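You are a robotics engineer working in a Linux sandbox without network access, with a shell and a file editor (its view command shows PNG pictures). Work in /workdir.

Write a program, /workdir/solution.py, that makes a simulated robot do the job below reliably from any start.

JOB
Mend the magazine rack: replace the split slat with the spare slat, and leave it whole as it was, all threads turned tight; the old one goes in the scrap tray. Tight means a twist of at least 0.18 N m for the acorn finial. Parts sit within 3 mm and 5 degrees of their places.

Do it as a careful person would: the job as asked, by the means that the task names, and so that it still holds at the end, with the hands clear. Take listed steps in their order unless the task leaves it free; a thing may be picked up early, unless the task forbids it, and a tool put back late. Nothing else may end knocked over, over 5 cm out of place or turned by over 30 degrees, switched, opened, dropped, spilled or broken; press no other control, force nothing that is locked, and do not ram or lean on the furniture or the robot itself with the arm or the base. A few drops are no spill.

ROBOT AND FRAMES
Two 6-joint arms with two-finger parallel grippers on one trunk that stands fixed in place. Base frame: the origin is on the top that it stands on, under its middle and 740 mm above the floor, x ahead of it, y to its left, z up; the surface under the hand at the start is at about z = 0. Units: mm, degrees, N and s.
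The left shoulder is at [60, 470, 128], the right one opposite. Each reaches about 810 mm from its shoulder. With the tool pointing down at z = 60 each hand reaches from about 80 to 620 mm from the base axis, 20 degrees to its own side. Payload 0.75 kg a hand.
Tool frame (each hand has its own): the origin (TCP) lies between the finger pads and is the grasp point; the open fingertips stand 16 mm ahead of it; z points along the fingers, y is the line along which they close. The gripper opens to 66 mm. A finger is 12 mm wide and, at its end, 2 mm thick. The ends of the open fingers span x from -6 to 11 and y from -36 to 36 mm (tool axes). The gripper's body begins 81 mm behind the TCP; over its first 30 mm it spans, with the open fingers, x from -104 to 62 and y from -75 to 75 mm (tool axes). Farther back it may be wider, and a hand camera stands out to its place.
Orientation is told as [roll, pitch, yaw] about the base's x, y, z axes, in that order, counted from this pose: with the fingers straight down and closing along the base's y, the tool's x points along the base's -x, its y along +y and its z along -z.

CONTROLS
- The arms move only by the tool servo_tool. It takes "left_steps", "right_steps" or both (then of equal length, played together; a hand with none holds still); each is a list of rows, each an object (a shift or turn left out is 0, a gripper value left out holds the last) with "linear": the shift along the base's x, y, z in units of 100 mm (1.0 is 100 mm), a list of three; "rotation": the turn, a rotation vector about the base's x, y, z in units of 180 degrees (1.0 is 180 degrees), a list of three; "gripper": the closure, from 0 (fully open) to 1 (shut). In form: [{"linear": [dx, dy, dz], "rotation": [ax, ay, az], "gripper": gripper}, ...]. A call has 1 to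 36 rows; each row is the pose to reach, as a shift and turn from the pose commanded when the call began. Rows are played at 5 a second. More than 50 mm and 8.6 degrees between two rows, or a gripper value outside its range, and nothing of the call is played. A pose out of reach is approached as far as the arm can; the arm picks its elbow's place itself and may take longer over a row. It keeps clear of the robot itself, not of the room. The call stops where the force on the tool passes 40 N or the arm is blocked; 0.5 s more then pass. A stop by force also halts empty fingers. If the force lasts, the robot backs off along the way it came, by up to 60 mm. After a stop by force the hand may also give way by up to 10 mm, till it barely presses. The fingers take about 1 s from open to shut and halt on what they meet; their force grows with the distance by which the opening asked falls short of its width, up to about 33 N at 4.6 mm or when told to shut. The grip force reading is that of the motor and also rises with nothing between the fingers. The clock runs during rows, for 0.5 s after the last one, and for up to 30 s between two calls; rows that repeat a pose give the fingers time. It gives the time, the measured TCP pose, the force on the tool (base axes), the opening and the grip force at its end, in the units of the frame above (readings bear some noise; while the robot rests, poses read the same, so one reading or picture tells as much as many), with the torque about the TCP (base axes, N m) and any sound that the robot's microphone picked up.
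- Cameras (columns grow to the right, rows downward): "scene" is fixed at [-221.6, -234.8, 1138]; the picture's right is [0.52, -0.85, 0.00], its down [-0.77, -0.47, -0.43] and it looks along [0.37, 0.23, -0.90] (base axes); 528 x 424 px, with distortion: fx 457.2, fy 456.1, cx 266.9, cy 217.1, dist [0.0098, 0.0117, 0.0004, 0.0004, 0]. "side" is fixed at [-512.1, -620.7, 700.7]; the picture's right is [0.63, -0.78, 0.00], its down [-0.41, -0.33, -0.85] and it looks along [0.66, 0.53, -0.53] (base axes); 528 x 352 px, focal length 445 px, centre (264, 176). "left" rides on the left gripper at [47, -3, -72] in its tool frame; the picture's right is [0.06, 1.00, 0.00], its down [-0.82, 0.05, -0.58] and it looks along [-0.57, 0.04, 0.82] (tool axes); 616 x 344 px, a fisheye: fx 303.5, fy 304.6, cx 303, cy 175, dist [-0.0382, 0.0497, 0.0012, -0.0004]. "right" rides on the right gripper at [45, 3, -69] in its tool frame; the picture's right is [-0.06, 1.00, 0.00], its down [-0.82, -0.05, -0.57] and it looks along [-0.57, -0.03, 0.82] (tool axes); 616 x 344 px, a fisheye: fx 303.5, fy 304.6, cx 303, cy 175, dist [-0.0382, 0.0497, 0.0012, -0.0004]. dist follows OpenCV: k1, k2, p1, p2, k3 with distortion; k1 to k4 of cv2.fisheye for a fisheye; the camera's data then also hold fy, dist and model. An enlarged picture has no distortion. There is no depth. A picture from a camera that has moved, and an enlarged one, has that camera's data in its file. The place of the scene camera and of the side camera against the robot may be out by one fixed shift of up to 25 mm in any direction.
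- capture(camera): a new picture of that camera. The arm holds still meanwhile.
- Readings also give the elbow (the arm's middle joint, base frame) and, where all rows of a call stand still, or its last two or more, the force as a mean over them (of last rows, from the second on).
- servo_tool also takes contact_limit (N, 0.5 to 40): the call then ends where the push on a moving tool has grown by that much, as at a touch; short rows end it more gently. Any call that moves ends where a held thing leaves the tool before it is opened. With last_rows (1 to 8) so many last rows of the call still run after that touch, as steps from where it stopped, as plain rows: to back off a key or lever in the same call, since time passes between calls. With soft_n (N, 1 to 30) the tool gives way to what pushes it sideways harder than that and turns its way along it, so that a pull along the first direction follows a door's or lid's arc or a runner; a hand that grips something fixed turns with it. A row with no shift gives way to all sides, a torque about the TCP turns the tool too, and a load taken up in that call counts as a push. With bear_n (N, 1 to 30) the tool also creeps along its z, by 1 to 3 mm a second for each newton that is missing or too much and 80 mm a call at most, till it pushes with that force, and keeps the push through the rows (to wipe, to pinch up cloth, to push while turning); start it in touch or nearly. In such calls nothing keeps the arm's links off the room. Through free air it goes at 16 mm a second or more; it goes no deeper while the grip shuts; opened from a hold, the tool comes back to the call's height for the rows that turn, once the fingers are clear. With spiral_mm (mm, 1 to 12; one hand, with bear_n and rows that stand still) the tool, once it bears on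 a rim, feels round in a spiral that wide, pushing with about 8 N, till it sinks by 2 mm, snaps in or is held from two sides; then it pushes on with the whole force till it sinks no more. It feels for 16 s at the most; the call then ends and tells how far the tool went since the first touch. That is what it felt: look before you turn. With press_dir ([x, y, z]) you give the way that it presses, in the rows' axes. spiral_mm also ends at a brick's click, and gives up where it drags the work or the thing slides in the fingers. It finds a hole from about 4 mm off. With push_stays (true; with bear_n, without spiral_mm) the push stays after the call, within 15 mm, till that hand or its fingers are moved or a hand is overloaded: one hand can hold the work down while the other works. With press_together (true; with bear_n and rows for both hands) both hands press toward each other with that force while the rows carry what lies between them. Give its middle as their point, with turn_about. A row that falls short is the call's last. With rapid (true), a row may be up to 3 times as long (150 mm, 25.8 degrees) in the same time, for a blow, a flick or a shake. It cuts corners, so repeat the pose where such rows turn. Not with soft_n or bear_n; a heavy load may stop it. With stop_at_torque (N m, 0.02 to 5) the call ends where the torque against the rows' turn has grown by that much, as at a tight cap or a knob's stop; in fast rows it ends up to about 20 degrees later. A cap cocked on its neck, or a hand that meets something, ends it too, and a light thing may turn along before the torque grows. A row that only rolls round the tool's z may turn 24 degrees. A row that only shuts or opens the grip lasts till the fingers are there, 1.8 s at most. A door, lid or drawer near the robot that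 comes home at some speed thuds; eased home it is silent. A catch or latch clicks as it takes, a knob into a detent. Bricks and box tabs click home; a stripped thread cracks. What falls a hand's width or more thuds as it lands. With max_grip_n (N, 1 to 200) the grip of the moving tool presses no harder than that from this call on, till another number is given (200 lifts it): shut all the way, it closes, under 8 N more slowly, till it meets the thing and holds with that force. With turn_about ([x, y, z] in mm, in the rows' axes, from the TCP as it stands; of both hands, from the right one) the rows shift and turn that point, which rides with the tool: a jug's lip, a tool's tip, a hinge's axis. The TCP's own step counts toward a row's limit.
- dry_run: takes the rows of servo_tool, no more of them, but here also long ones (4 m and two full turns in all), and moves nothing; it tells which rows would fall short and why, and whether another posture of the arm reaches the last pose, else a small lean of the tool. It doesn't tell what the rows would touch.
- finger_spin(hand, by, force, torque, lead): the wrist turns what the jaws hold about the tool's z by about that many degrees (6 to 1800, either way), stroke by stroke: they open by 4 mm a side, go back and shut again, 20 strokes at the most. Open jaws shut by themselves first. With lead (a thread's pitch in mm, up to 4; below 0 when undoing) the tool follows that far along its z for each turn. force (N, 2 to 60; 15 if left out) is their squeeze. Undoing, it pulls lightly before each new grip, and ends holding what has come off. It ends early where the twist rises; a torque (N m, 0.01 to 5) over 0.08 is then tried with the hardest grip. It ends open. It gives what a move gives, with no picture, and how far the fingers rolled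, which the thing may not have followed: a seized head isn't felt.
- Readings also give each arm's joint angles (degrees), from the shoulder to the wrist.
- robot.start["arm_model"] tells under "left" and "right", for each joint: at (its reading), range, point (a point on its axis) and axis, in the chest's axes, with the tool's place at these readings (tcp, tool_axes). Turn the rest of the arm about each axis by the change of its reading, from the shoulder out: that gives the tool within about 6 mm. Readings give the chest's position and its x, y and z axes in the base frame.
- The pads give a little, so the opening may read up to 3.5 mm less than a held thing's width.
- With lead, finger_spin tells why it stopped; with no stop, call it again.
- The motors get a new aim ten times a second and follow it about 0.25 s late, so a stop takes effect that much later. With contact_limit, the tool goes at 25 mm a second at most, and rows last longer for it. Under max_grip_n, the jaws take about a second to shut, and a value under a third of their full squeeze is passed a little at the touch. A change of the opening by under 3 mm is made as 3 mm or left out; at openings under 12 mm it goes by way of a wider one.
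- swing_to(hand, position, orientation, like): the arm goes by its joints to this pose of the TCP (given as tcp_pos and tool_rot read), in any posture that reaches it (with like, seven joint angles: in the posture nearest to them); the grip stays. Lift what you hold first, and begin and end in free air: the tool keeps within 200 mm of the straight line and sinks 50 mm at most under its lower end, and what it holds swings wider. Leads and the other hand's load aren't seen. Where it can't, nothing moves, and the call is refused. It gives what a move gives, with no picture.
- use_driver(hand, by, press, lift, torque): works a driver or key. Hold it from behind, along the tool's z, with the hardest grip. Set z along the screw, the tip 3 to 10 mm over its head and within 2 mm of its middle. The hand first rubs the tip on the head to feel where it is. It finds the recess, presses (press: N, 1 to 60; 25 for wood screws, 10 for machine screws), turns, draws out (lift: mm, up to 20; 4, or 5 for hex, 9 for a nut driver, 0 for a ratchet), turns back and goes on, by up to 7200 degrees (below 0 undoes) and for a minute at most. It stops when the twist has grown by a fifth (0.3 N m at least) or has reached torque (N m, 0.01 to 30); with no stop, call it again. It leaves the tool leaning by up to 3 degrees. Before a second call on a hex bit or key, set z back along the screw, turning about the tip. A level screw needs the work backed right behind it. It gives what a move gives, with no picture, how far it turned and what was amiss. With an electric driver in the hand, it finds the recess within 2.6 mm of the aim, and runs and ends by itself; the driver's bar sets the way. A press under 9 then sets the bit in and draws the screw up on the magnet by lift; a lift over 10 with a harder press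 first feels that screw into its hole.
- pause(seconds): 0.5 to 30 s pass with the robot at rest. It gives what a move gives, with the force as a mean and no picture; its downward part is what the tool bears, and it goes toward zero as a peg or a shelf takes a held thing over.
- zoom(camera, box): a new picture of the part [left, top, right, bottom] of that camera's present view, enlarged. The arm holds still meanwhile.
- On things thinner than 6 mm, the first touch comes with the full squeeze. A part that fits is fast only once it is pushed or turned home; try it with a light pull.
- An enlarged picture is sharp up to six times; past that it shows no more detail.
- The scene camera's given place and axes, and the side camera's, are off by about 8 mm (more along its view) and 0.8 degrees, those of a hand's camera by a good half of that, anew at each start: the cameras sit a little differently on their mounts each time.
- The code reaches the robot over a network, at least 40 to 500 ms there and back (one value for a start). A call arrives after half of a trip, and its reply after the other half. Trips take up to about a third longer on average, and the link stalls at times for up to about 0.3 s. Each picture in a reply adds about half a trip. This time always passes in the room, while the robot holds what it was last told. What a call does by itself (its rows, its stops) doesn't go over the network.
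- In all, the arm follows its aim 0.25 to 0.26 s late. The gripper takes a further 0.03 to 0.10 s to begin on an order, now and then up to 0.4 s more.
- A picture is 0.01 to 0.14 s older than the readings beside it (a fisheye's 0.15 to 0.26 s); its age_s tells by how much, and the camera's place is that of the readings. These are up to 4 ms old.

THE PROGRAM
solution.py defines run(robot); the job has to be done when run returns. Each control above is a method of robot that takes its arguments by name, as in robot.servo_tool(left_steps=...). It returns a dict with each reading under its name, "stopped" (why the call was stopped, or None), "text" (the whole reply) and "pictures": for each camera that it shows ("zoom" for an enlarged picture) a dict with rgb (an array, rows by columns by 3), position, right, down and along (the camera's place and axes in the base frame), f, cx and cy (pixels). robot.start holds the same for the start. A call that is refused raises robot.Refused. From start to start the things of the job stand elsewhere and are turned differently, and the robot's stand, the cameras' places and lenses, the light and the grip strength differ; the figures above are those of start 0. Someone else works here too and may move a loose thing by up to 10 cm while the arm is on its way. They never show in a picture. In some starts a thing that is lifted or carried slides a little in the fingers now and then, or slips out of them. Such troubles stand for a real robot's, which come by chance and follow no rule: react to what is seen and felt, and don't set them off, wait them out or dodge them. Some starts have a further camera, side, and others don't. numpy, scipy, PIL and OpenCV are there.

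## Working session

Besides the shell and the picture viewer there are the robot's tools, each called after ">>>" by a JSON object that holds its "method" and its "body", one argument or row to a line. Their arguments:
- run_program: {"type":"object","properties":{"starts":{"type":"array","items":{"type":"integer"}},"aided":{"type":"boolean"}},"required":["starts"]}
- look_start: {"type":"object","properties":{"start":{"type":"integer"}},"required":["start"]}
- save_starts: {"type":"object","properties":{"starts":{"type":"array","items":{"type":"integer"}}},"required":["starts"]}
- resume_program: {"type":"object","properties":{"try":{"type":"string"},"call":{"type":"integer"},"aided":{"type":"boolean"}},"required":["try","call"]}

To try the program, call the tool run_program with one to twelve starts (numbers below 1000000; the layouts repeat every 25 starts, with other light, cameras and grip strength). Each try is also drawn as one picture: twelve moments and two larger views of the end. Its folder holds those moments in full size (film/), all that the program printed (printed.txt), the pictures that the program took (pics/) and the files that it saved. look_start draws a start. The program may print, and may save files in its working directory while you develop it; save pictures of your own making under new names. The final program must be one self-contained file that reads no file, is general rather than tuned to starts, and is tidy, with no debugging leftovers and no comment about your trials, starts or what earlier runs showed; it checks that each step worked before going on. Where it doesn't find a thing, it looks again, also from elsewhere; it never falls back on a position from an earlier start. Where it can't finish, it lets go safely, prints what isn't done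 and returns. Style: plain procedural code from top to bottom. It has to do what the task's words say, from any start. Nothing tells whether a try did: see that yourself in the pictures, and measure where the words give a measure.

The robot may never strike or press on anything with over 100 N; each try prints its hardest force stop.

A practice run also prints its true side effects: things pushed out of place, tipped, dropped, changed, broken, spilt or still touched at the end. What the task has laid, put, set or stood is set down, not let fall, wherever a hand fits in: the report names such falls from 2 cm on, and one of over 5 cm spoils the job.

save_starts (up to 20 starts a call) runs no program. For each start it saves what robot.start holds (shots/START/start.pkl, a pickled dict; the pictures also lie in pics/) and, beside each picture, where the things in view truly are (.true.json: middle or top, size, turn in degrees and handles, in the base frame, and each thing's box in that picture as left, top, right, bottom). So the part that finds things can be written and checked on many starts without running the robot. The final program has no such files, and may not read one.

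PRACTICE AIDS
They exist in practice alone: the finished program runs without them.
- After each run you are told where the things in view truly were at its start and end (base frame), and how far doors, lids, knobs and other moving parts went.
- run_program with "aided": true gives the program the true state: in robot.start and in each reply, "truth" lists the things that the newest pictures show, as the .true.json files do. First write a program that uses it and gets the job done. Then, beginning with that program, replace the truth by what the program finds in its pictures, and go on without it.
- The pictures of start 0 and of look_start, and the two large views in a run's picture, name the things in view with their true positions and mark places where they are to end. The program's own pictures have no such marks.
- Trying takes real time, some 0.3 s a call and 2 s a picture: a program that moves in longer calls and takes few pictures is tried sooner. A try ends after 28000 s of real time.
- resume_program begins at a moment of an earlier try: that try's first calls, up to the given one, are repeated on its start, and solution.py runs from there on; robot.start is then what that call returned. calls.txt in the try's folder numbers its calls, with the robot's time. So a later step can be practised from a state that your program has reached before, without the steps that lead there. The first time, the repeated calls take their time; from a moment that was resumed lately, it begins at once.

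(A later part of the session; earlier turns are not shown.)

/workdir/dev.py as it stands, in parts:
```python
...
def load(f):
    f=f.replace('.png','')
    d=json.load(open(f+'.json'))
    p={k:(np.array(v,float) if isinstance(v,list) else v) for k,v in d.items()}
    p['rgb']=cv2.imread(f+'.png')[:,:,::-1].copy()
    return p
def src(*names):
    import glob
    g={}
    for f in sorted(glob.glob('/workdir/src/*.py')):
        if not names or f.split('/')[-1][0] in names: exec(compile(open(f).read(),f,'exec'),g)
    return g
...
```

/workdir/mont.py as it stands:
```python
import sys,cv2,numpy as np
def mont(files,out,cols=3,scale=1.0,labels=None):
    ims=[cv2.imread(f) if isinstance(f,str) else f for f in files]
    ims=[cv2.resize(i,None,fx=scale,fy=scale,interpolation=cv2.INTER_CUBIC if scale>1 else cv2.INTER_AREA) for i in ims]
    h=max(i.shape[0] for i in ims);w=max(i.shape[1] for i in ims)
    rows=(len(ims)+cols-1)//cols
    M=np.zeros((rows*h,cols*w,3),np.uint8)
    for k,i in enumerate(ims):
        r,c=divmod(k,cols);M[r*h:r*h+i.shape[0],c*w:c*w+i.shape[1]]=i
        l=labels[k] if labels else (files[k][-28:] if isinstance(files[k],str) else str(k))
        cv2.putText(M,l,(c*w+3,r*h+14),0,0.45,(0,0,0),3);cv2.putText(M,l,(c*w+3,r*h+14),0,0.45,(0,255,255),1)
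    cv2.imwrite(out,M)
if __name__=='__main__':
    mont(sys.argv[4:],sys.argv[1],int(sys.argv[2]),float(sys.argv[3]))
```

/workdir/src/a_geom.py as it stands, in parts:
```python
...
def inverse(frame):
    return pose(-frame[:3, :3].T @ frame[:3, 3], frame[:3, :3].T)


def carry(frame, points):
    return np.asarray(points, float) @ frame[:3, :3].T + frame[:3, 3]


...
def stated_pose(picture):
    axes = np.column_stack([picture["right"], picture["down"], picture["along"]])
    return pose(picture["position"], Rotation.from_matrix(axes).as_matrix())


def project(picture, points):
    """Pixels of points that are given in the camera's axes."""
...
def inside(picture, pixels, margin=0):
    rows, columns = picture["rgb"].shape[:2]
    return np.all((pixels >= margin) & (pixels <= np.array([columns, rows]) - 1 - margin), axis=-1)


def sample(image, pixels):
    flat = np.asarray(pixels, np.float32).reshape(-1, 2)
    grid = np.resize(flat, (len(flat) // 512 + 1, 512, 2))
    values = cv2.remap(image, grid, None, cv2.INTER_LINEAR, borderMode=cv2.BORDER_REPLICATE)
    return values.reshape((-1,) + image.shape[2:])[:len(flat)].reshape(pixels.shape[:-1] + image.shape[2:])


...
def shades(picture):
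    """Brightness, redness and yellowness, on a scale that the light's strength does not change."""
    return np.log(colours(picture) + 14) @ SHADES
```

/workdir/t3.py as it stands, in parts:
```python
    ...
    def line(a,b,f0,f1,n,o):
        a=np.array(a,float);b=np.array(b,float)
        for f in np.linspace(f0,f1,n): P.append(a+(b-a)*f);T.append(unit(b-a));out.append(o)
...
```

```bash
cd /workdir && cat src/e_motion.py devrun.py dev.py solution.py
```

```text
# ---------------------------------------------------------------- moving
# A joint comes to rest behind its command, by an amount that depends on the way it last went. The rows
# are led by that lag (first row: going down, second row: going up), which is learnt as the arm moves.

USUAL_LAG = np.array([[0.05, 1.8, 0.6, 0.25, 0.3, 0.3], [-0.05, 0.0, 0.0, -0.25, -0.35, -0.3]])
LOWEST_ANGLES = np.array([-76, -100, 8, -170, -100, -170])
HIGHEST_ANGLES = np.array([76, 67, 172, 170, 123, 170])
FULL_OPENING = 66.0


def tool_pose(place, yaw, lean=0.0):
    """Fingers down, the hand's camera looking toward yaw; lean tips the fingers that way."""
    return pose(place, turn(Z * yaw) @ turn(-Y * lean) @ FINGERS_DOWN)


def angles_at(world, hand, tool, start=None):
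    """What the joints read when the tool truly is at this pose, or None."""
    frames = world["frames"]
    ideal = inverse(base_error(world, hand, frames)) @ tool @ inverse(frames[hand + " tool"] @ frames[hand + " play"])
    start = world["angles"][hand] if start is None else start
    angles = angles_for(world, hand, ideal, start + frames[hand + " joints"])
    return None if angles is None else angles - frames[hand + " joints"]


def leeway(world, hand, tool):
    """Degrees that the joint nearest to its limit has left at this pose; below zero if out of reach."""
    angles = angles_at(world, hand, tool)
    if angles is None:
        return -90.0
    return min(np.min(angles - LOWEST_ANGLES), np.min(HIGHEST_ANGLES - angles), 148 - angles[2])


def between(first, last, share):
    swing = turn_of(last[:3, :3] @ first[:3, :3].T)
    return pose(first[:3, 3] + share * (last[:3, 3] - first[:3, 3]), turn(share * swing) @ first[:3, :3])


def strides(first, last, step, swing):
    miss = offset(first, last)
    return int(np.ceil(max(np.linalg.norm(miss[:3]) / step, np.linalg.norm(miss[3:]) / swing, 1)))


def play(world, hand, commands, **options):
    """Plays commanded poses as rows. Gives why the arm stopped early, or None."""
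    poses = [world["command"][hand]]
    for command in commands:
        first, count = poses[-1], strides(poses[-1], command, 48, 8.3)
        poses += [between(first, command, (k + 1) / count) for k in range(count)]
    for begin in range(0, len(poses) - 1, 36):
        first, batch = poses[begin], poses[begin + 1:begin + 37]
        rows = [{"linear": list((row[:3, 3] - first[:3, 3]) / 100),
                 "rotation": list(turn_of(row[:3, :3] @ first[:3, :3].T) / 180)} for row in batch]
        reply = take_reading(world, world["robot"].servo_tool(**{hand + "_steps": rows}, **options))
        world["command"][hand] = batch[-1]
        adrift = np.linalg.norm(read_pose(reply, hand)[:3, 3] - batch[-1][:3, 3]) > 35
        if reply["stopped"] or adrift or "bear_n" in options or "soft_n" in options:
            lose_command(world, hand)
        if reply["stopped"] or adrift:
            return reply["stopped"] or "fell short"
    return None


def lose_command(world, hand):
    world["command"][hand] = arm_chain(world, hand, world["angles"][hand] - world["lag"][hand].mean(0))[0]
    world["sure"][hand] = False


def regain_command(world, hand):
    """Makes the commanded pose known again, by commanding it outright."""
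    command = world["command"][hand]
    orientation = Rotation.from_matrix(command[:3, :3] @ FINGERS_DOWN).as_euler("xyz", degrees=True)
    try:
        take_reading(world, world["robot"].swing_to(hand=hand, position=list(command[:3, 3]), orientation=list(orientation),
                                                    like=world["reading"][hand + "_joint angles"]))
        world["sure"][hand] = True
    except world["robot"].Refused:
        pass


def move(world, hand, *stops, step=30.0, swing=6.0, hold=0, free=True, **options):
    """Takes the tool along straight lines through true poses. Gives why it stopped early, or None."""
    lags = world["lag"][hand].copy()
    angles = begun = world["angles"][hand]
    commanded = angles_for(world, hand, world["command"][hand], angles)
    lag = lags.mean(0) if commanded is None else angles - commanded
    if free and np.linalg.norm(located(world, hand)[:3, 3] - stops[-1][:3, 3]) < 12:
        lags = np.array([np.clip(lag, lags[0], lags[0] + 1), np.clip(lag, lags[1] - 1, lags[1])])
    lag = np.clip(lag, lags[1], lags[0])
    first, commands = located(world, hand), []
    for stop in stops:
        count = strides(first, stop, step, swing)
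        for k in range(count):
            ahead = angles_at(world, hand, between(first, stop, (k + 1) / count), angles)
            if ahead is None:
                return "out of reach"
            change, angles = ahead - angles, ahead
            lag = lag + np.clip(np.abs(change) / 0.12, 0, 1) * (np.where(change > 0, lags[1], lags[0]) - lag)
            commands.append(arm_chain(world, hand, angles - lag)[0])
        first = stop
    stopped = play(world, hand, commands + commands[-1:] * hold, **options)
    if free and world["sure"][hand] and not stopped:
        went = (np.abs(change) > 0.12) & (np.abs(world["angles"][hand] - begun) > 0.3)
        way = ((change > 0).astype(int), np.arange(6))
        world["lag"][hand][way] += 0.3 * went * np.clip(world["angles"][hand] - angles + lag - world["lag"][hand][way], -1, 1)
        world["lag"][hand] = np.sort(world["lag"][hand], 0)[::-1].copy()
    MOVED(world, hand, stops[-1], stopped, change, angles, lag)
    return stopped


def reach(world, hand, *stops, within=1.5, tries=3, **options):
    """Moves through free air and corrects until the tool is within so many mm of the last pose."""
    stopped = move(world, hand, *stops, hold=1, **options)
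    for _ in range(tries):
        miss = offset(stops[-1], located(world, hand))
        if stopped or np.linalg.norm(np.r_[miss[:3] / within, miss[3:] / (0.5 + within / 3)]) < 1:
            break
        if not world["sure"][hand]:
            regain_command(world, hand)
        stopped = move(world, hand, stops[-1], hold=1)
    return stopped


def set_grip(world, hand, opening, **options):
    """Brings the fingers to an opening in mm (0 shuts them on what is there). Gives the opening reached."""
    rows = [{"gripper": float(np.clip(1 - opening / FULL_OPENING, 0, 1))}] * 2
    return take_reading(world, world["robot"].servo_tool(**{hand + "_steps": rows}, **options))[hand + "_opening"]


def roll(world, hand, degrees, step=20.0, **options):
    """Turns the wrist alone, anticlockwise as seen from behind the hand."""
    first = world["command"][hand]
    count = int(np.ceil(abs(degrees) / step))
    rows = [{"rotation": list(-first[:3, 2] * wrapped(degrees * (k + 1) / count) / 180)} for k in range(count)]
    reply = take_reading(world, world["robot"].servo_tool(**{hand + "_steps": rows}, **options))
    world["command"][hand] = first @ spin(-Z * degrees)
    if reply["stopped"]:
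        lose_command(world, hand)
    return reply["stopped"]


def wrist_angle(world, hand):
    """How far the wrist is turned anticlockwise from the middle of its range."""
    tool, rates = arm_chain(world, hand, world["angles"][hand])
    return -world["angles"][hand][5] * np.sign(rates[3:, 5] @ tool[:3, 2])
"""Development harness: loads src/*.py and supplies tracing."""
import glob,pickle,cv2,numpy as np,time
from dev import draw
np.set_printoptions(precision=2,suppress=True,linewidth=220)
G={}
LOG=[None];N=[0]
def log(*a):
    if LOG[0] is None: LOG[0]=open('log.txt','w')
    print(*a,file=LOG[0],flush=True)
def TRACE(world,picture,name,found,step,surprise,good):
    N[0]+=1
    cam=world['parent']['picture']
    log('  see %03d'%N[0],cam,'f%d'%picture['f'],name,'share %.2f n %d'%(found['share'],found['count']),'step',step,'sur %.1f'%surprise,'sd',np.sqrt(np.abs(np.diag(found['cover']))),'' if good else 'REJECTED')
    cv2.imwrite('fit%03d.jpg'%N[0],draw(picture,[found]))
def MOVED(world,hand,goal,stopped,change,angles,lag):
    T=G['located'](world,hand);r=world['reading']
    log('mv %.0f'%r['clock'],hand[0],goal[:3,3].round(1),'err',(T[:3,3]-goal[:3,3]).round(1),G['turn_of'](T[:3,:3]@goal[:3,:3].T).round(1),'dq',(world['angles'][hand]-angles).round(1),'F',r[hand+'_contact_force'],'o',r[hand+'_opening'],stopped or '','' if world['sure'][hand] else '?')
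G.update(TRACE=TRACE,MOVED=MOVED,log=log)
for f in sorted(glob.glob('/workdir/src/*.py')): exec(compile(open(f).read(),f,'exec'),G)
def save(world,name):
    pickle.dump({k:v for k,v in world.items() if k!='robot'},open(name+'.pkl','wb'))
    log('SAVED',name,'clock',world['reading']['clock'])
def restore(robot,path):
    w=pickle.load(open(path,'rb'));w['robot']=robot
    return w
G.update(save=save,restore=restore)
def truth(reply,name):
    t=reply['truth'];t=t['things'] if isinstance(t,dict) else t
    return [x for x in t if x['name']==name]
G['truth']=truth
import json,cv2,numpy as np,glob
from mont import mont
def load(f):
    f=f.replace('.png','')
    d=json.load(open(f+'.json'))
    p={k:(np.array(v,float) if isinstance(v,list) else v) for k,v in d.items()}
    p['rgb']=cv2.imread(f+'.png')[:,:,::-1].copy()
    return p
def src(*names):
    import glob
    g={}
    for f in sorted(glob.glob('/workdir/src/*.py')):
        if not names or f.split('/')[-1][0] in names: exec(compile(open(f).read(),f,'exec'),g)
    return g
def draw(pic,fits,scale=1):
    im=pic['rgb'][:,:,::-1].copy()
    im=cv2.resize(im,None,fx=scale,fy=scale,interpolation=cv2.INTER_CUBIC)
    for r in fits:
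        if 'pixels' not in r: continue
        for p,m in zip(r['pixels'],r.get('match',np.ones(len(r['pixels'])))):
            q=((p+0.5)*scale-0.5)*16
            cv2.circle(im,(int(q[0]),int(q[1])),14,(0,255,0) if m>0.35 else (255,0,255),-1,cv2.LINE_AA,4)
    return im
np.set_printoptions(precision=2,suppress=True,linewidth=200)
import sys,pickle; sys.path.insert(0,'/workdir')
import devrun; globals().update({k:v for k,v in devrun.G.items() if not k.startswith('__')})
def go(w,h,*a,**k):
    s=reach(w,h,*a,**k)
    if s: raise RuntimeError(s)
def squared(w,name):
    f=w['frames'][name]; across=Y*np.sign(f[1,0])
    f=spin(np.degrees(np.cross(f[:3,0],across)))@f; f[1,3]=0
    force_onto(w,name,f,np.array([0,1,1,1,0,0]),(0.2,0.5,0.5,0.3,0.4,0.2))
def ends(w):
    S=inverse(located(w,'rack'))@located(w,'slat')
    return carry(S,[(0,-130,-12.4),(0,130,-12.4)]).round(1).ravel(),turn_of(S).round(1)
def see(w,zoom=True):
    R=located(w,'rack');S=located(w,'slat')
    for h in HANDS:
        p=snap(w,h); sight(w,p,'rack'); sight(w,p,'slat',least=0.25)
        if zoom:
            p=snap(w,h,np.vstack([carry(R,[(x,y,z) for x in(-20,20) for y in(-150,-100) for z in(185,222)]),carry(S,[(0,-130,13)])]),8); sight(w,p,'rack',least=.25); sight(w,p,'slat',least=0.25)
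    log('ENDS',*ends(w),'doubt',doubt_of(w,'rack','slat'))
def run(robot):
    w=restore(robot,'/workdir/runs/014_start0/e.pkl');h='left'
    w['shapes']['rack']=rack_solids(5,False,()); w['shapes']['slat']=SLAT
    R=located(w,'rack'); loosen(w,'rack',ON_BENCH*(1,1,0,0,0,.4))
    define(w,'slat',inverse(located(w,h))@R@shift(z=247),(2,2,3,1.5,1,1),h); squared(w,'slat')
    go(w,'right',R@tool_pose((60,-215,250),115,15),within=5)
    def put(P,**k):
        return located(w,'rack')@P@inverse(w['frames']['slat'])
    go(w,h,put(shift(z=196+12.4+8))); see(w); see(w)
    for dx in (0,0.8,1.5,2.2,3.0,-1.2,-2.0):
        go(w,h,put(shift(dx,0,196+12.4+5)),within=0.6,tries=5); see(w)
        log('TRY',dx,*ends(w))
        T=located(w,h)
        move(w,h,shift(z=-18)@T,step=2,free=False)
        log('blind',*ends(w))
        loosen(w,'rack',ON_BENCH*(1,1,0,0,0,.4)); loosen(w,'slat',(0.2,1,4,2.5,.5,.3)); see(w)
        r=robot.capture(camera='right'); log([(t['centre'],t['tilt']) for t in truth(r,'ash slat') if t['centre'][2]>170])
        go(w,h,put(shift(0,0,196+12.4+8)),step=4,within=3)
        loosen(w,'rack',ON_BENCH*(1,1,0,0,0,.4)); loosen(w,'slat',(0.2,1,1,1,.5,.3)); see(w,False)
    save(w,'f')
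```

```bash
cd /workdir && ls shots/0 shots/0/pics runs runs/016_start0 | head -80 && python3 -c "
import json
d=json.load(open('shots/0/pics/000_scene.true.json'))
print(json.dumps(d)[:3500])
"
```

```text
runs:
003_start0
004_start0
005_start0
006_start0
007_start0
008_start0
008_start14
008_start2
009_start0
009_start2
010_start0
011_start0
012_start0
013_start0
014_start0
015_start0
016_start0

runs/016_start0:
calls.txt
f.pkl
film
film.png
fit001.jpg
fit002.jpg
fit003.jpg
fit004.jpg
fit005.jpg
fit006.jpg
fit007.jpg
fit008.jpg
fit009.jpg
fit010.jpg
fit011.jpg
fit012.jpg
fit013.jpg
fit014.jpg
fit015.jpg
fit016.jpg
fit017.jpg
fit018.jpg
fit019.jpg
fit020.jpg
fit021.jpg
fit022.jpg
fit023.jpg
fit024.jpg
fit025.jpg
fit026.jpg
fit027.jpg
fit028.jpg
fit029.jpg
fit030.jpg
fit031.jpg
fit032.jpg
fit033.jpg
fit034.jpg
fit035.jpg
fit036.jpg
fit037.jpg
fit038.jpg
fit039.jpg
fit040.jpg
fit041.jpg
fit042.jpg
fit043.jpg
fit044.jpg
fit045.jpg
fit046.jpg
fit047.jpg
fit048.jpg
fit049.jpg
fit050.jpg
fit051.jpg
fit052.jpg
fit053.jpg
fit054.jpg
fit055.jpg
fit056.jpg
{"time_s": 0.0, "things": [{"name": "ash slat", "centre": [78.0, -50.0, 56.0], "size": [260.0, 12.0, 25.0], "yaw": -90.0, "tilt": 0, "foot_top_z": [44.0, 69.0], "box": [227, 251, 311, 303]}, {"name": "ash slat", "centre": [78.0, -50.0, 81.0], "size": [260.0, 12.0, 25.0], "yaw": -90.0, "tilt": 0, "foot_top_z": [69.0, 94.0], "box": [227, 247, 312, 300]}, {"name": "spare slat", "centre": [106.0, -298.0, 12.0], "size": [260.0, 12.0, 25.0], "yaw": -3.0, "tilt": 0, "foot_top_z": [0.0, 25.0], "box": [330, 279, 390, 368]}, {"name": "ash slat", "centre": [78.0, -50.0, 131.0], "size": [260.0, 12.0, 25.0], "yaw": -90.0, "tilt": 0, "foot_top_z": [119.0, 143.0], "box": [225, 239, 314, 294]}, {"name": "ash slat", "centre": [78.0, -50.0, 156.0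], "size": [260.0, 12.0, 25.0], "yaw": -90.0, "tilt": 0, "foot_top_z": [143.0, 168.0], "box": [224, 235, 315, 292]}, {"name": "ash slat", "centre": [78.0, -50.0, 181.0], "size": [260.0, 12.0, 25.0], "yaw": -90.0, "tilt": 0, "foot_top_z": [168.0, 193.0]}, {"name": "top rail", "centre": [78.0, -50.0, 204.0], "size": [312.0, 32.0, 16.0], "yaw": -90.0, "tilt": 0, "foot_top_z": [196.0, 212.0], "box": [208, 218, 336, 297]}, {"name": "acorn finial", "centre": [78.0, 86.0, 231.0], "size": [28.0, 28.0, 38.0], "yaw": -90.0, "tilt": 0, "foot_top_z": [212.0, 250.0], "box": [212, 211, 225, 226]}, {"name": "acorn finial", "centre": [78.0, -186.0, 231.0], "size": [28.0, 28.0, 38.0], "yaw": -90.0, "tilt": 0, "foot_top_z": [212.0, 250.0], "box": [319, 274, 334, 289]}, {"name": "split slat", "centre": [78.0, -50.0, 106.0], "size": [260.0, 12.0, 25.0], "yaw": -90.0, "tilt": 0, "foot_top_z": [94.0, 119.0], "box": [226, 243, 313, 298]}, {"name": "scrap", "top": [130.0, 260.0, 4.0], "size": [114.0, 304.0], "yaw": -90.0}, {"name": "leaflet", "centre": [432.0, -390.0, 133.0], "size": [420.0, 193.0, 265.0], "yaw": -105.0, "tilt": 0, "foot_top_z": [0.0, 265.0], "box": [364, 121, 538, 310]}, {"name": "magazine rack", "centre": [141.0, -50.0, 125.0], "size": [312.0, 154.0, 250.0], "yaw": -90.0, "tilt": 0, "foot_top_z": [0.0, 250.0], "box": [212, 170, 363, 317]}, {"name": "carpenter pencil", "centre": [539.0, 457.0, 4.0], "size": [145.0, 14.0, 7.0], "yaw": -84.0, "tilt": 0, "foot_top_z": [0.0, 7.0], "box": [191, 75, 236, 94]}, {"name": "scrap tray", "centre": [130.0, 260.0, 18.0], "size": [120.0, 310.0, 35.0], "yaw": -90.0, "tilt": 0, "foot_top_z": [0.0, 35.0], "box": [160, 156, 233, 263]}]}
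```

View /workdir/start0/pics/000_scene.png

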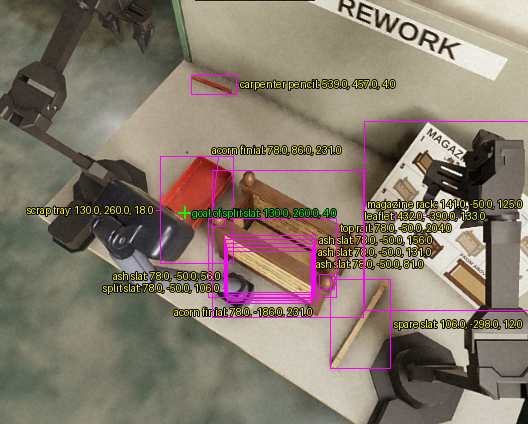

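```bash
cd /workdir && cat > lay.py <<'E'
import json,glob,cv2,numpy as np
from mont import mont
def things(s):
    d={}
    for f in glob.glob(f'shots/{s}/pics/*.true.json'):
        for t in json.load(open(f))['things']:
            d.setdefault(t['name'],t)
    return d
if __name__=='__main__':
  ims=[]
  for s in range(25):
    d=things(s); im=np.full((260,330,3),255,np.uint8)
    P=lambda x,y:(int(165-y/4.2),int(205-x/3.6*3.6/4.2))
    for n,c in (('magazine rack',(30,60,120)),('scrap tray',(0,0,255)),('spare slat',(0,160,0)),('leaflet',(200,0,0)),('carpenter pencil',(0,0,0))):
        if n not in d: continue
        t=d[n];a=np.radians(t['yaw']);u=np.array([np.cos(a),np.sin(a)]);v=np.array([-u[1],u[0]])
        pts=[P(*(np.array(t['centre'][:2])+i*u*t['size'][0]/2+j*v*t['size'][1]/2)) for i,j in((1,1),(1,-1),(-1,-1),(-1,1))]
        cv2.polylines(im,[np.array(pts)],True,c,1)
    for y in(470,-470): cv2.circle(im,P(60,y),24,(90,90,90),1)
    cv2.circle(im,P(0,0),6,(0,0,0),1)
    for x in (0,200,400,600): cv2.line(im,P(x,640),P(x,620),(0,0,0))
    cv2.putText(im,str(s),(5,20),0,0.6,(0,0,0),1);cv2.rectangle(im,(0,0),(329,259),(0,0,0))
    ims.append(im[30:240]); cv2.putText(ims[-1],str(s),(5,20),0,0.6,(0,0,0),1)
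    print(s,[ (n[:5],d[n]['centre'][:2],d[n]['yaw']) for n in('split slat','spare slat','leaflet') if n in d])
  cv2.imwrite('v/lay.png',np.vstack([np.hstack(ims[i*5:i*5+5]) for i in range(5)]))
E
python3 lay.py
```

```text
0 [('split', [78.0, -50.0], -90.0), ('spare', [106.0, -298.0], -3.0), ('leafl', [432.0, -390.0], -105.0)]
1 [('split', [78.0, -50.0], -90.0), ('spare', [122.0, -318.0], -22.0), ('leafl', [445.0, -363.0], -84.0)]
2 [('split', [78.0, -50.0], -90.0), ('spare', [140.0, -295.0], 5.0), ('leafl', [469.0, -336.0], -91.0)]
3 [('split', [78.0, -50.0], -90.0), ('spare', [122.0, -317.0], -175.0), ('leafl', [458.0, -313.0], -94.0)]
4 [('split', [78.0, -100.0], -90.0), ('spare', [75.0, -330.0], -169.0), ('leafl', [475.0, -359.0], -93.0)]
5 [('split', [128.0, -100.0], -90.0), ('spare', [261.0, -442.0], 71.0), ('leafl', [484.0, -344.0], -82.0)]
6 [('split', [78.0, -50.0], -90.0), ('spare', [82.0, -309.0], -167.0), ('leafl', [459.0, -442.0], -84.0)]
7 [('split', [128.0, -50.0], -90.0), ('spare', [192.0, -315.0], 172.0), ('leafl', [496.0, -335.0], -79.0)]
8 [('split', [128.0, -50.0], -90.0), ('spare', [248.0, -274.0], 168.0), ('leafl', [520.0, -453.0], -89.0)]
9 [('split', [128.0, -100.0], -90.0), ('spare', [323.0, -295.0], -86.0), ('leafl', [492.0, -476.0], -100.0)]
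10 [('split', [128.0, -100.0], -90.0), ('spare', [116.0, -340.0], -4.0), ('leafl', [416.0, -369.0], -96.0)]
11 [('split', [128.0, -100.0], -90.0), ('spare', [104.0, -324.0], 180.0), ('leafl', [424.0, -514.0], -93.0)]
12 [('split', [78.0, -100.0], -90.0), ('spare', [78.0, -330.0], -10.0), ('leafl', [414.0, -437.0], -96.0)]
13 [('split', [128.0, -100.0], -90.0), ('spare', [126.0, -319.0], 175.0), ('leafl', [523.0, -506.0], -93.0)]
14 [('split', [78.0, -50.0], -90.0), ('spare', [110.0, -304.0], 13.0), ('leafl', [450.0, -406.0], -100.0)]
15 [('split', [128.0, -100.0], -90.0), ('spare', [176.0, -330.0], 179.0), ('leafl', [474.0, -434.0], -87.0)]
16 [('split', [78.0, -50.0], -90.0), ('spare', [52.0, -336.0], 11.0), ('leafl', [348.0, -441.0], -92.0)]
17 [('split', [78.0, -50.0], -90.0), ('spare', [54.0, -287.0], 20.0), ('leafl', [445.0, -301.0], -80.0)]
18 [('split', [78.0, -50.0], -90.0), ('spare', [69.0, -279.0], -16.0), ('leafl', [475.0, -406.0], -89.0)]
19 [('split', [128.0, -50.0], -90.0), ('spare', [125.0, -290.0], -21.0), ('leafl', [507.0, -424.0], -92.0)]
20 [('split', [128.0, -100.0], -90.0), ('spare', [119.0, -317.0], -180.0), ('leafl', [486.0, -439.0], -95.0)]
21 [('split', [78.0, -50.0], -90.0), ('spare', [106.0, -330.0], -11.0), ('leafl', [384.0, -330.0], -79.0)]
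22 [('split', [128.0, -100.0], -90.0), ('spare', [153.0, -323.0], -175.0), ('leafl', [520.0, -496.0], -86.0)]
23 [('split', [128.0, -100.0], -90.0), ('spare', [101.0, -308.0], 14.0), ('leafl', [470.0, -448.0], -91.0)]
24 [('split', [128.0, -50.0], -90.0), ('spare', [157.0, -314.0], 179.0), ('leafl', [507.0, -438.0], -89.0)]
```

View /workdir/v/lay.png

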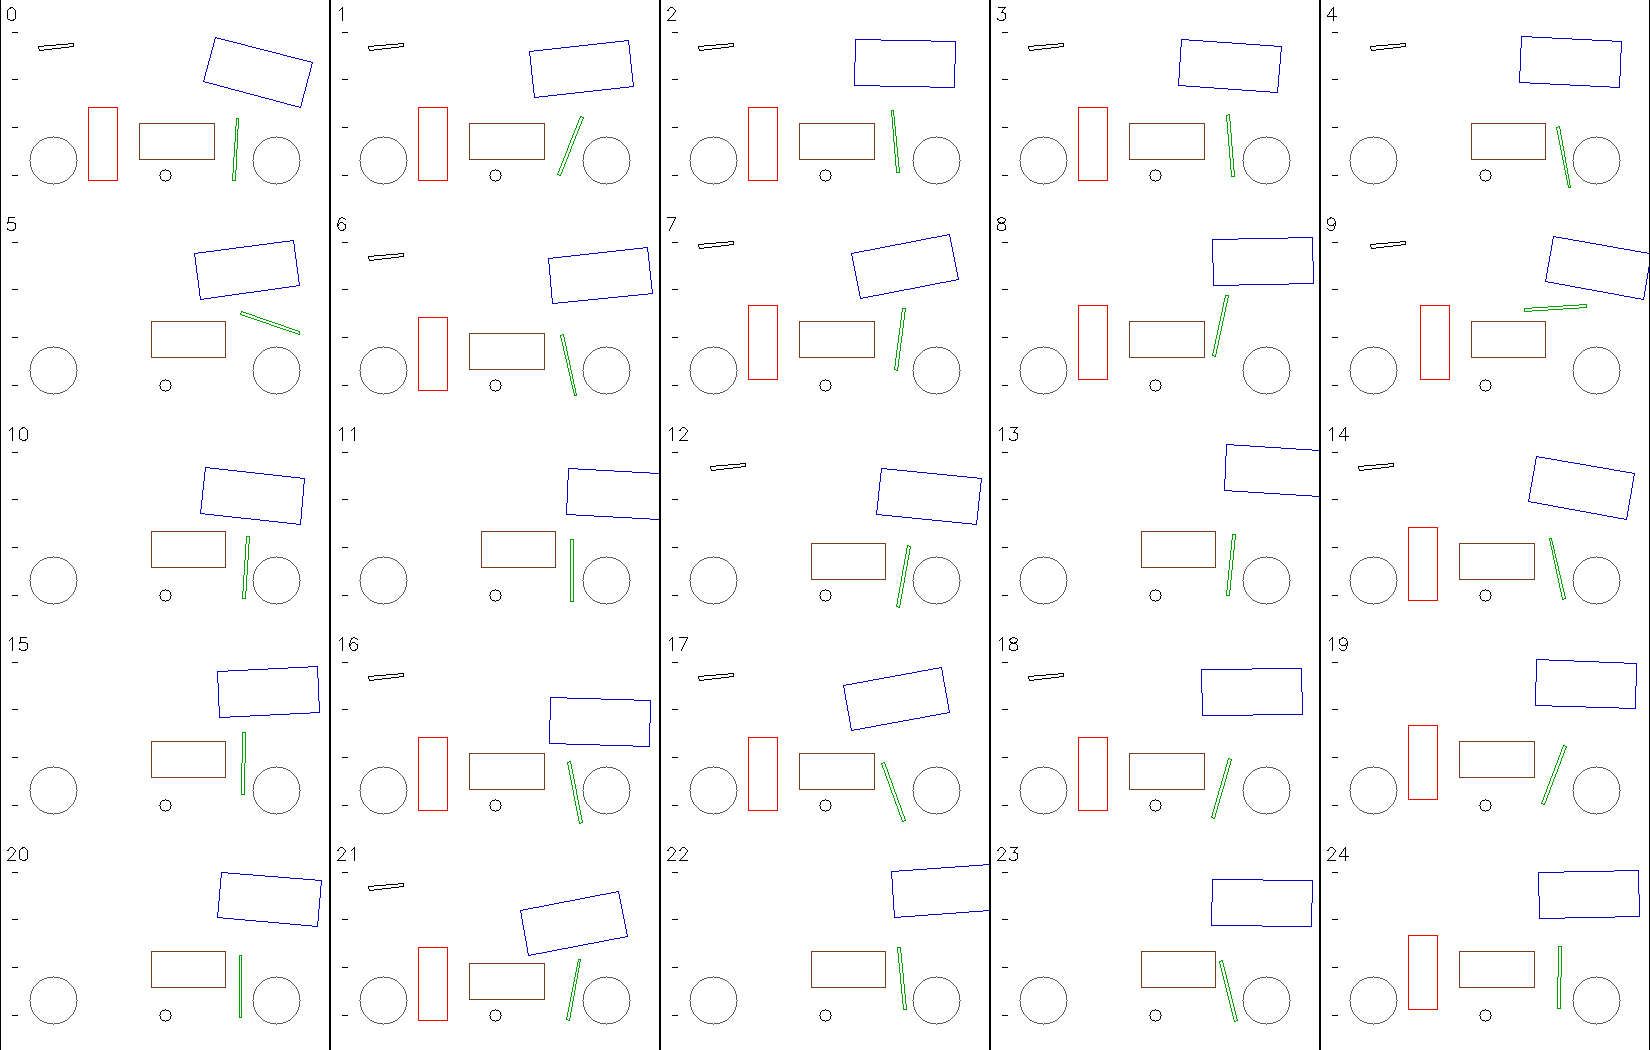

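```bash
cd /workdir && head -5 runs/016_start0/calls.txt | cut -c1-200; tail -2 runs/016_start0/calls.txt | cut -c1-200; cat > t16.py <<'E'
import pickle,sys
from dev import *
globals().update(src('a','b','c'))
ims=[]
for s in map(int,sys.argv[1:]):
    st=pickle.load(open(f'shots/{s}/start.pkl','rb'))
    p=st['pictures']['scene']
    g=np.array([(x,y,0) for x in range(0,500,10) for y in range(-450,450,10)])
    px=project(p,carry(inverse(stated_pose(p)),g)); px=px[inside(p,px)]
    sh=cv2.GaussianBlur(shades(p),(0,0),0.8); ref=np.median(sample(sh,px),0); d=sh-ref
    print(s,ref)
    row=[p['rgb'][:,:,::-1]]+[cv2.applyColorMap(np.clip(128+d[:,:,k]*sc,0,255).astype(np.uint8),cv2.COLORMAP_JET) for k,sc in enumerate((150,300,300))]
    ims.append(np.hstack(row))
cv2.imwrite('v/t16.png',cv2.resize(np.vstack(ims),None,fx=0.85,fy=0.85))
E
python3 t16.py 21 8 9
```

```text
1 1.0 s swing_to
2 2.1 s swing_to
3 2.3 s zoom
4 7.6 s servo_tool
5 7.8 s capture
418 548.6 s capture
419 549.1 s capture
21 [5.02 0.11 0.17]
8 [4.94 0.1  0.15]
9 [5.08 0.08 0.16]
```

View /workdir/v/t16.png

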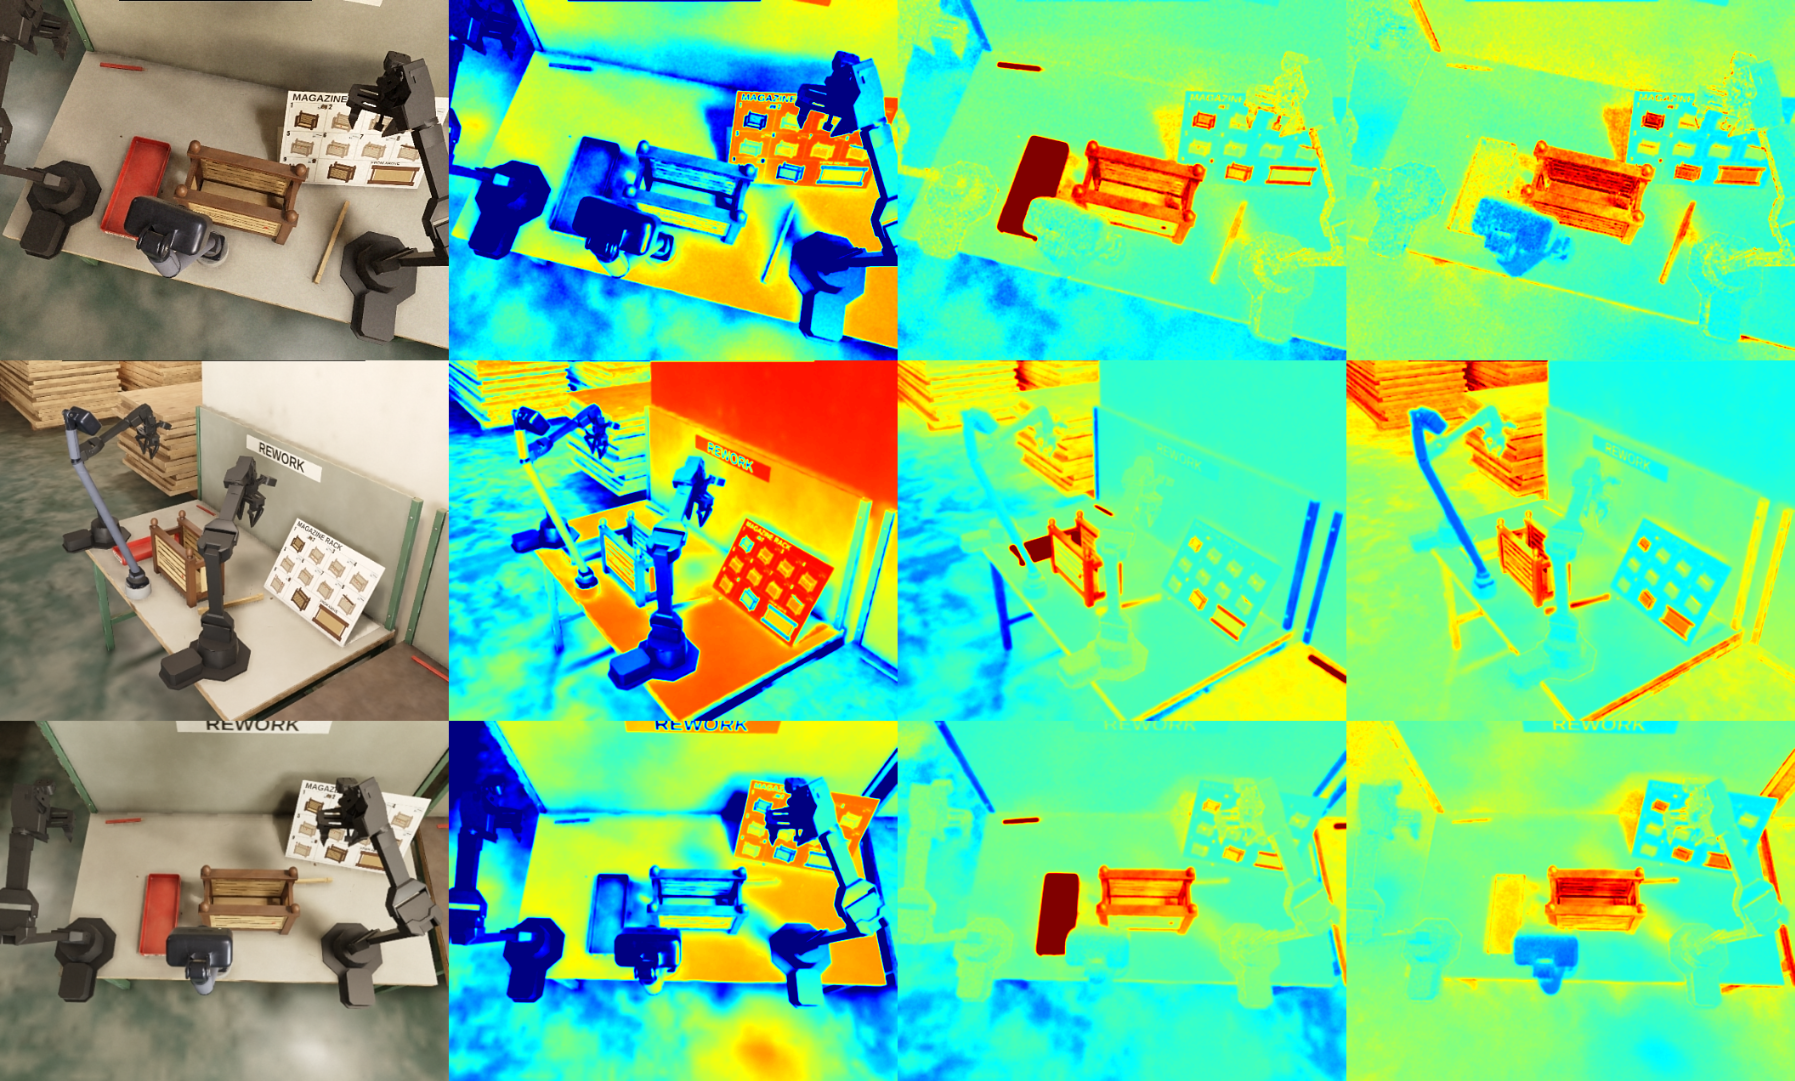

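```bash
cd /workdir && python3 -c "
import pickle,numpy as np
np.set_printoptions(precision=1,suppress=True,linewidth=200)
st=pickle.load(open('shots/0/start.pkl','rb'))
for h in ('left','right'):
  m=st['arm_model'][h]
  print(m.keys())
  for k in m: print(k,np.array(m[k]).tolist())
"; cat runs/013_start0/log.txt | cut -c1-200 | sed -n 1,40p; ls runs/013_start0 runs/012_start0 | grep -v fit
```

```text
dict_keys(['at', 'range', 'point', 'axis', 'slides', 'tcp', 'tool_axes'])
at [0.16, -16.1, 0.0, 80.22, -0.15, 116.59, -0.12]
range [[-175.0, 175.0], [-104.0, 70.0], [0.0, 0.0], [2.0, 178.0], [-175.0, 175.0], [-105.0, 126.0], [-175.0, 175.0]]
point [[60.0, 470.0, -48.0], [60.0, 470.0, 0.0], [60.0, 470.0, 0.0], [34.0, 470.1, 304.8], [213.9, 469.6, 392.1], [303.9, 469.3, 435.7], [302.6, 469.6, 331.0]]
axis [[0.0, 0.0, -1.0], [0.0027, 1.0, 0.0], [0.0, 0.0, 0.0], [0.0027, 1.0, 0.0], [-0.8997, 0.0024, -0.4365], [0.0016, 1.0, 0.0023], [0.0123, -0.0024, 0.9999]]
slides [False, False, False, False, False, False, False]
tcp [301.5, 469.8, 236.0]
tool_axes [[-0.9999, 0.0028, 0.0115], [0.0028, 1.0, 0.0023], [-0.0115, 0.0024, -0.9999]]
dict_keys(['at', 'range', 'point', 'axis', 'slides', 'tcp', 'tool_axes'])
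at [35.65, -12.35, 0.0, 76.0, -0.11, 117.02, 35.83]
range [[-175.0, 175.0], [-104.0, 70.0], [0.0, 0.0], [2.0, 178.0], [-175.0, 175.0], [-105.0, 126.0], [-175.0, 175.0]]
point [[60.0, -470.0, -48.0], [60.0, -470.0, 0.0], [60.0, -470.0, 0.0], [55.1, -473.5, 305.8], [200.8, -369.0, 394.6], [273.6, -316.8, 439.0], [272.7, -317.7, 334.2]]
axis [[0.0, 0.0, 1.0], [-0.5829, 0.8126, 0.0], [0.0, 0.0, 0.0], [-0.5829, 0.8126, 0.0], [0.7282, 0.5223, 0.4438], [-0.5822, 0.8131, -0.0017], [-0.0086, -0.0082, -0.9999]]
slides [False, False, False, False, False, False, False]
tcp [271.9, -318.4, 239.2]
tool_axes [[-1.0, 0.0049, 0.0078], [0.0048, 1.0, -0.0083], [-0.0078, -0.0082, -0.9999]]
mv 180 r [ 175.6 -121.9  242. ] err [ 0.6  2.1 -1.2] [-0.2  0.1 -0.1] dq [ 0.   0.5 -0.4 -0.   0.1  0.1] F [-0.7, -2.0, -0.9] o 44.1  
mv 181 r [ 175.6 -121.9  242. ] err [ 0.3  0.5 -1.7] [-0.3  0.1  0.4] dq [-0.   0.3 -0.1 -0.   0.1 -0.4] F [3.1, 11.1, 3.1] o 44.1  
mv 182 r [ 175.6 -121.9  242. ] err [ 0.4  0.2 -2.5] [ 0.  -0.   0.1] dq [-0.   0.   0.5 -0.  -0.5 -0.1] F [3.2, 11.9, 4.8] o 44.1  
mv 184 r [ 175.6 -121.9  242. ] err [0.1 0.9 2. ] [ 0.3 -0.2 -0.4] dq [ 0.1 -0.  -0.4 -0.1  0.1  0.5] F [0.5, 0.0, -4.4] o 44.1  
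grip 26.2
mv 188 r [ 175.6 -121.9  275. ] err [ 0.1  0.3 -1.6] [0.2 0.  0.2] dq [-0.  -0.1  0.5  0.1 -0.5 -0.3] F [-2.0, -8.7, -7.4] o 26.2  
mv 189 r [ 175.6 -121.9  275. ] err [-0.1  0.7 -0.4] [-0.  0. -0.] dq [ 0.   0.1 -0.1  0.  -0.   0.1] F [-2.6, -9.4, -5.9] o 26.2  
mv 193 r [ 225. -215.   40.] err [ 1.6  2.5 46.1] [ 0.5 -0.2  0.1] dq [-0.1 -5.1 -4.4  0.1  8.9 -0.3] F [1.1, 1.7, -0.9] o 26.2 stopped in row 14 (right hand): the force on the tool passed its limit a
mv 195 r [ 225. -215.   20.] err [ 8.5 13.8 58. ] [ 4.6 -2.7 -0.1] dq [-0.  -7.5 -4.2  0.1  6.4 -0. ] F [-2.2, -1.4, -0.1] o 26.2 stopped in row 10 (right hand): the force on the tool passed its limit
mv 198 r [ 225. -215.   70.] err [ 4.9 10.  11.5] [ 2.8 -1.5 -0.5] dq [ 0.1 -1.2 -1.1  0.1 -0.9  0.5] F [0.4, 1.4, 18.1] o 50.4  ?
mv 200 r [ 225. -215.   70.] err [ 4.9  9.8 11.6] [ 2.7 -1.4 -0.3] dq [ 0.  -1.1 -1.2  0.3 -0.7  0.2] F [2.5, 4.6, 20.7] o 50.4  
mv 201 r [ 225. -215.   70.] err [ 4.9  9.6 11.7] [ 2.7 -1.4 -0.3] dq [ 0.  -1.2 -1.2  0.3 -0.7  0.2] F [-0.9, 0.1, 17.6] o 50.4  
mv 202 r [ 225. -215.   70.] err [ 4.9  9.6 11.8] [ 2.6 -1.3 -0.3] dq [ 0.  -1.1 -1.2  0.2 -0.6  0.2] F [-0.8, 0.0, 17.5] o 50.4  
  see 001 right camera f303 right share 0.83 n 148 step [ 0.   -0.01 -0.08 -0.01 -0.02 -0.01] sur 0.4 sd [0.09 0.06 0.21 0.09 0.12 0.11] 
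mv 205 r [ 225. -215.  300.] err [ 1.6 -0.2  0.4] [ 0.  -0.1  0.3] dq [-0.2  0.1 -0.2 -0.1  0.  -0.5] F [-2.4, -6.3, -5.1] o 50.4  
mv 208 r [ 176.9 -155.9  270. ] err [-1.2 -0.  -1.7] [0.  0.1 0.2] dq [ 0.1 -0.1  0.4  0.1 -0.3 -0.1] F [1.1, 2.1, 3.6] o 66.1  
  see 002 right camera f303 right share 0.69 n 126 step [ 0.03 -0.    0.1  -0.01  0.03  0.01] sur 0.5 sd [0.1  0.07 0.21 0.09 0.11 0.11] REJECTED
  see 003 right camera f303 rack share 0.52 n 227 step [ 1.75  1.06 -0.3   0.01  0.01 -0.01] sur 2.9 sd [0.31 0.3  0.34 0.07 0.09 0.07] 
mv 211 r [ 180.7 -235.4  300. ] err [ 0.4 -0.8  2.9] [ 0.5 -0.4  0.1] dq [-0.1 -0.4 -0.2 -0.1  0.  -0.2] F [2.5, 7.3, 4.5] o 66.1  
mv 212 l [165.3 150.3 290. ] err [-1.1  1.  -4.2] [0.2 0.  0.1] dq [ 0.1 -0.3  1.1 -0.  -0.6  0.2] F [-3.0, 8.4, -6.7] o 66.1  
mv 214 l [165.3 150.3 290. ] err [-1.1  0.1 -1.6] [0.2 0.1 0.1] dq [ 0.1  0.   0.3  0.1 -0.1  0.2] F [-2.5, 8.4, -8.2] o 66.1  
mv 215 l [165.3 150.3 290. ] err [-0.8  0.9 -0.9] [0.4 0.1 0.1] dq [ 0.1  0.   0.1 -0.1  0.2  0.2] F [-1.5, 5.6, -7.6] o 66.1  
mv 216 l [165.3 150.3 290. ] err [ 0.1 -1.8 -0.5] [-0.4 -0.3  0.1] dq [ 0.2  0.   0.1 -0.2 -0.5  0.2] F [1.2, -0.9, -1.2] o 66.1  
  see 004 left camera f303 left share 0.73 n 137 step [ 0.06 -0.06 -0.09  0.02  0.05  0.03] sur 0.5 sd [0.09 0.08 0.21 0.13 0.16 0.14] 
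  see 005 left camera f303 rack share 0.56 n 258 step [ 1.94  0.89 -0.46  0.05 -0.11  0.11] sur 2.3 sd [0.29 0.27 0.3  0.07 0.09 0.07] 
mv 218 l [165.7 150.4 237. ] err [-1.6 -0.1 -1.3] [-0.2  0.  -0.1] dq [ 0.2 -0.2  0.5  0.1 -0.5  0.1] F [2.5, -10.1, 4.8] o 66.1  
mv 219 l [165.7 150.4 237. ] err [-1.4  0.5 -0.9] [ 0.2  0.  -0. ] dq [ 0.2 -0.   0.2 -0.   0.   0.2] F [-3.7, 8.2, -5.5] o 66.1  
mv 220 l [165.7 150.4 237. ] err [ 0.1 -0.2 -0.9] [ 0.2  0.  -0. ] dq [ 0.   0.2 -0.  -0.   0.1 -0. ] F [-3.4, 8.2, -6.0] o 66.1  
mv 308 l [165.7 150.4 242. ] err [ 1.5 -0.2 -0.4] [ 0.  -0.   0.1] dq [-0.2  0.1 -0.1 -0.  -0.  -0.1] F [0.0, -2.0, -4.5] o 43.4  
mv 309 l [165.7 150.4 242. ] err [0.9 0.4 0.4] [-0.1  0.1  0.1] dq [-0.2 -0.1 -0.   0.1  0.  -0.1] F [1.2, -4.6, -0.4] o 43.4  
mv 310 l [165.7 150.4 242. ] err [1.4 0.5 0.2] [ 0.  -0.1  0.1] dq [-0.2 -0.  -0.  -0.1  0.  -0.1] F [0.3, 0.6, -1.2] o 43.4  
mv 311 l [165.7 150.4 242. ] err [1.1 0.5 0.2] [ 0.  -0.1  0.1] dq [-0.1 -0.   0.  -0.1  0.  -0.1] F [0.2, 2.9, -1.8] o 43.4  
grip 26.2
mv 315 l [165.7 150.4 275. ] err [ 1.1  0.6 -1.1] [0.2 0.2 0.1] dq [-0.3  0.1  0.1  0.1  0.1 -0.1] F [-2.9, 8.7, -7.4] o 26.2  
mv 316 l [165.7 150.4 275. ] err [ 1.6  0.1 -0.2] [ 0.1 -0.2  0.2] dq [-0.1  0.1 -0.1 -0.2  0.   0.1] F [0.7, 2.1, -6.3] o 26.2  
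mv 317 l [165.7 150.4 275. ] err [ 1.5  0.  -0. ] [ 0.  -0.2  0.2] dq [-0.1  0.1 -0.1 -0.2 -0.   0.1] F [3.0, -8.6, 4.4] o 26.2  
mv 318 l [165.7 150.4 275. ] err [ 1.3  0.1 -0.6] [ 0.1 -0.1  0.2] dq [-0.1  0.1  0.  -0.1 -0.   0.1] F [2.6, -6.0, 1.9] o 26.2  
mv 324 l [330. 380.  40.] err [ 2.3 -1.  -1.1] [-0.  -0.2  0.4] dq [ 0.1  0.5 -0.3 -0.1 -0.3  0.5] F [0.9, -0.6, 3.7] o 26.2  
mv 325 l [330. 380.  40.] err [ 0.4 -0.5 -1. ] [0.1 0.3 0.4] dq [ 0.1  0.4 -0.3 -0.   0.2  0.4] F [4.6, -2.1, -4.0] o 26.2  
mv 327 l [330. 380.  20.] err [ 2.  -0.3  3.1] [-0.2 -0.1  0.3] dq [-0.2 -0.3 -0.5  0.2  0.5 -0. ] F [-0.3, 1.1, 19.0] o 26.2  
runs/012_start0:
b.pkl
calls.txt
film
film.png
log.txt
pics
printed.txt
solution.py

runs/013_start0:
c.pkl
calls.txt
d.pkl
film
film.png
log.txt
pics
printed.txt
solution.py
```

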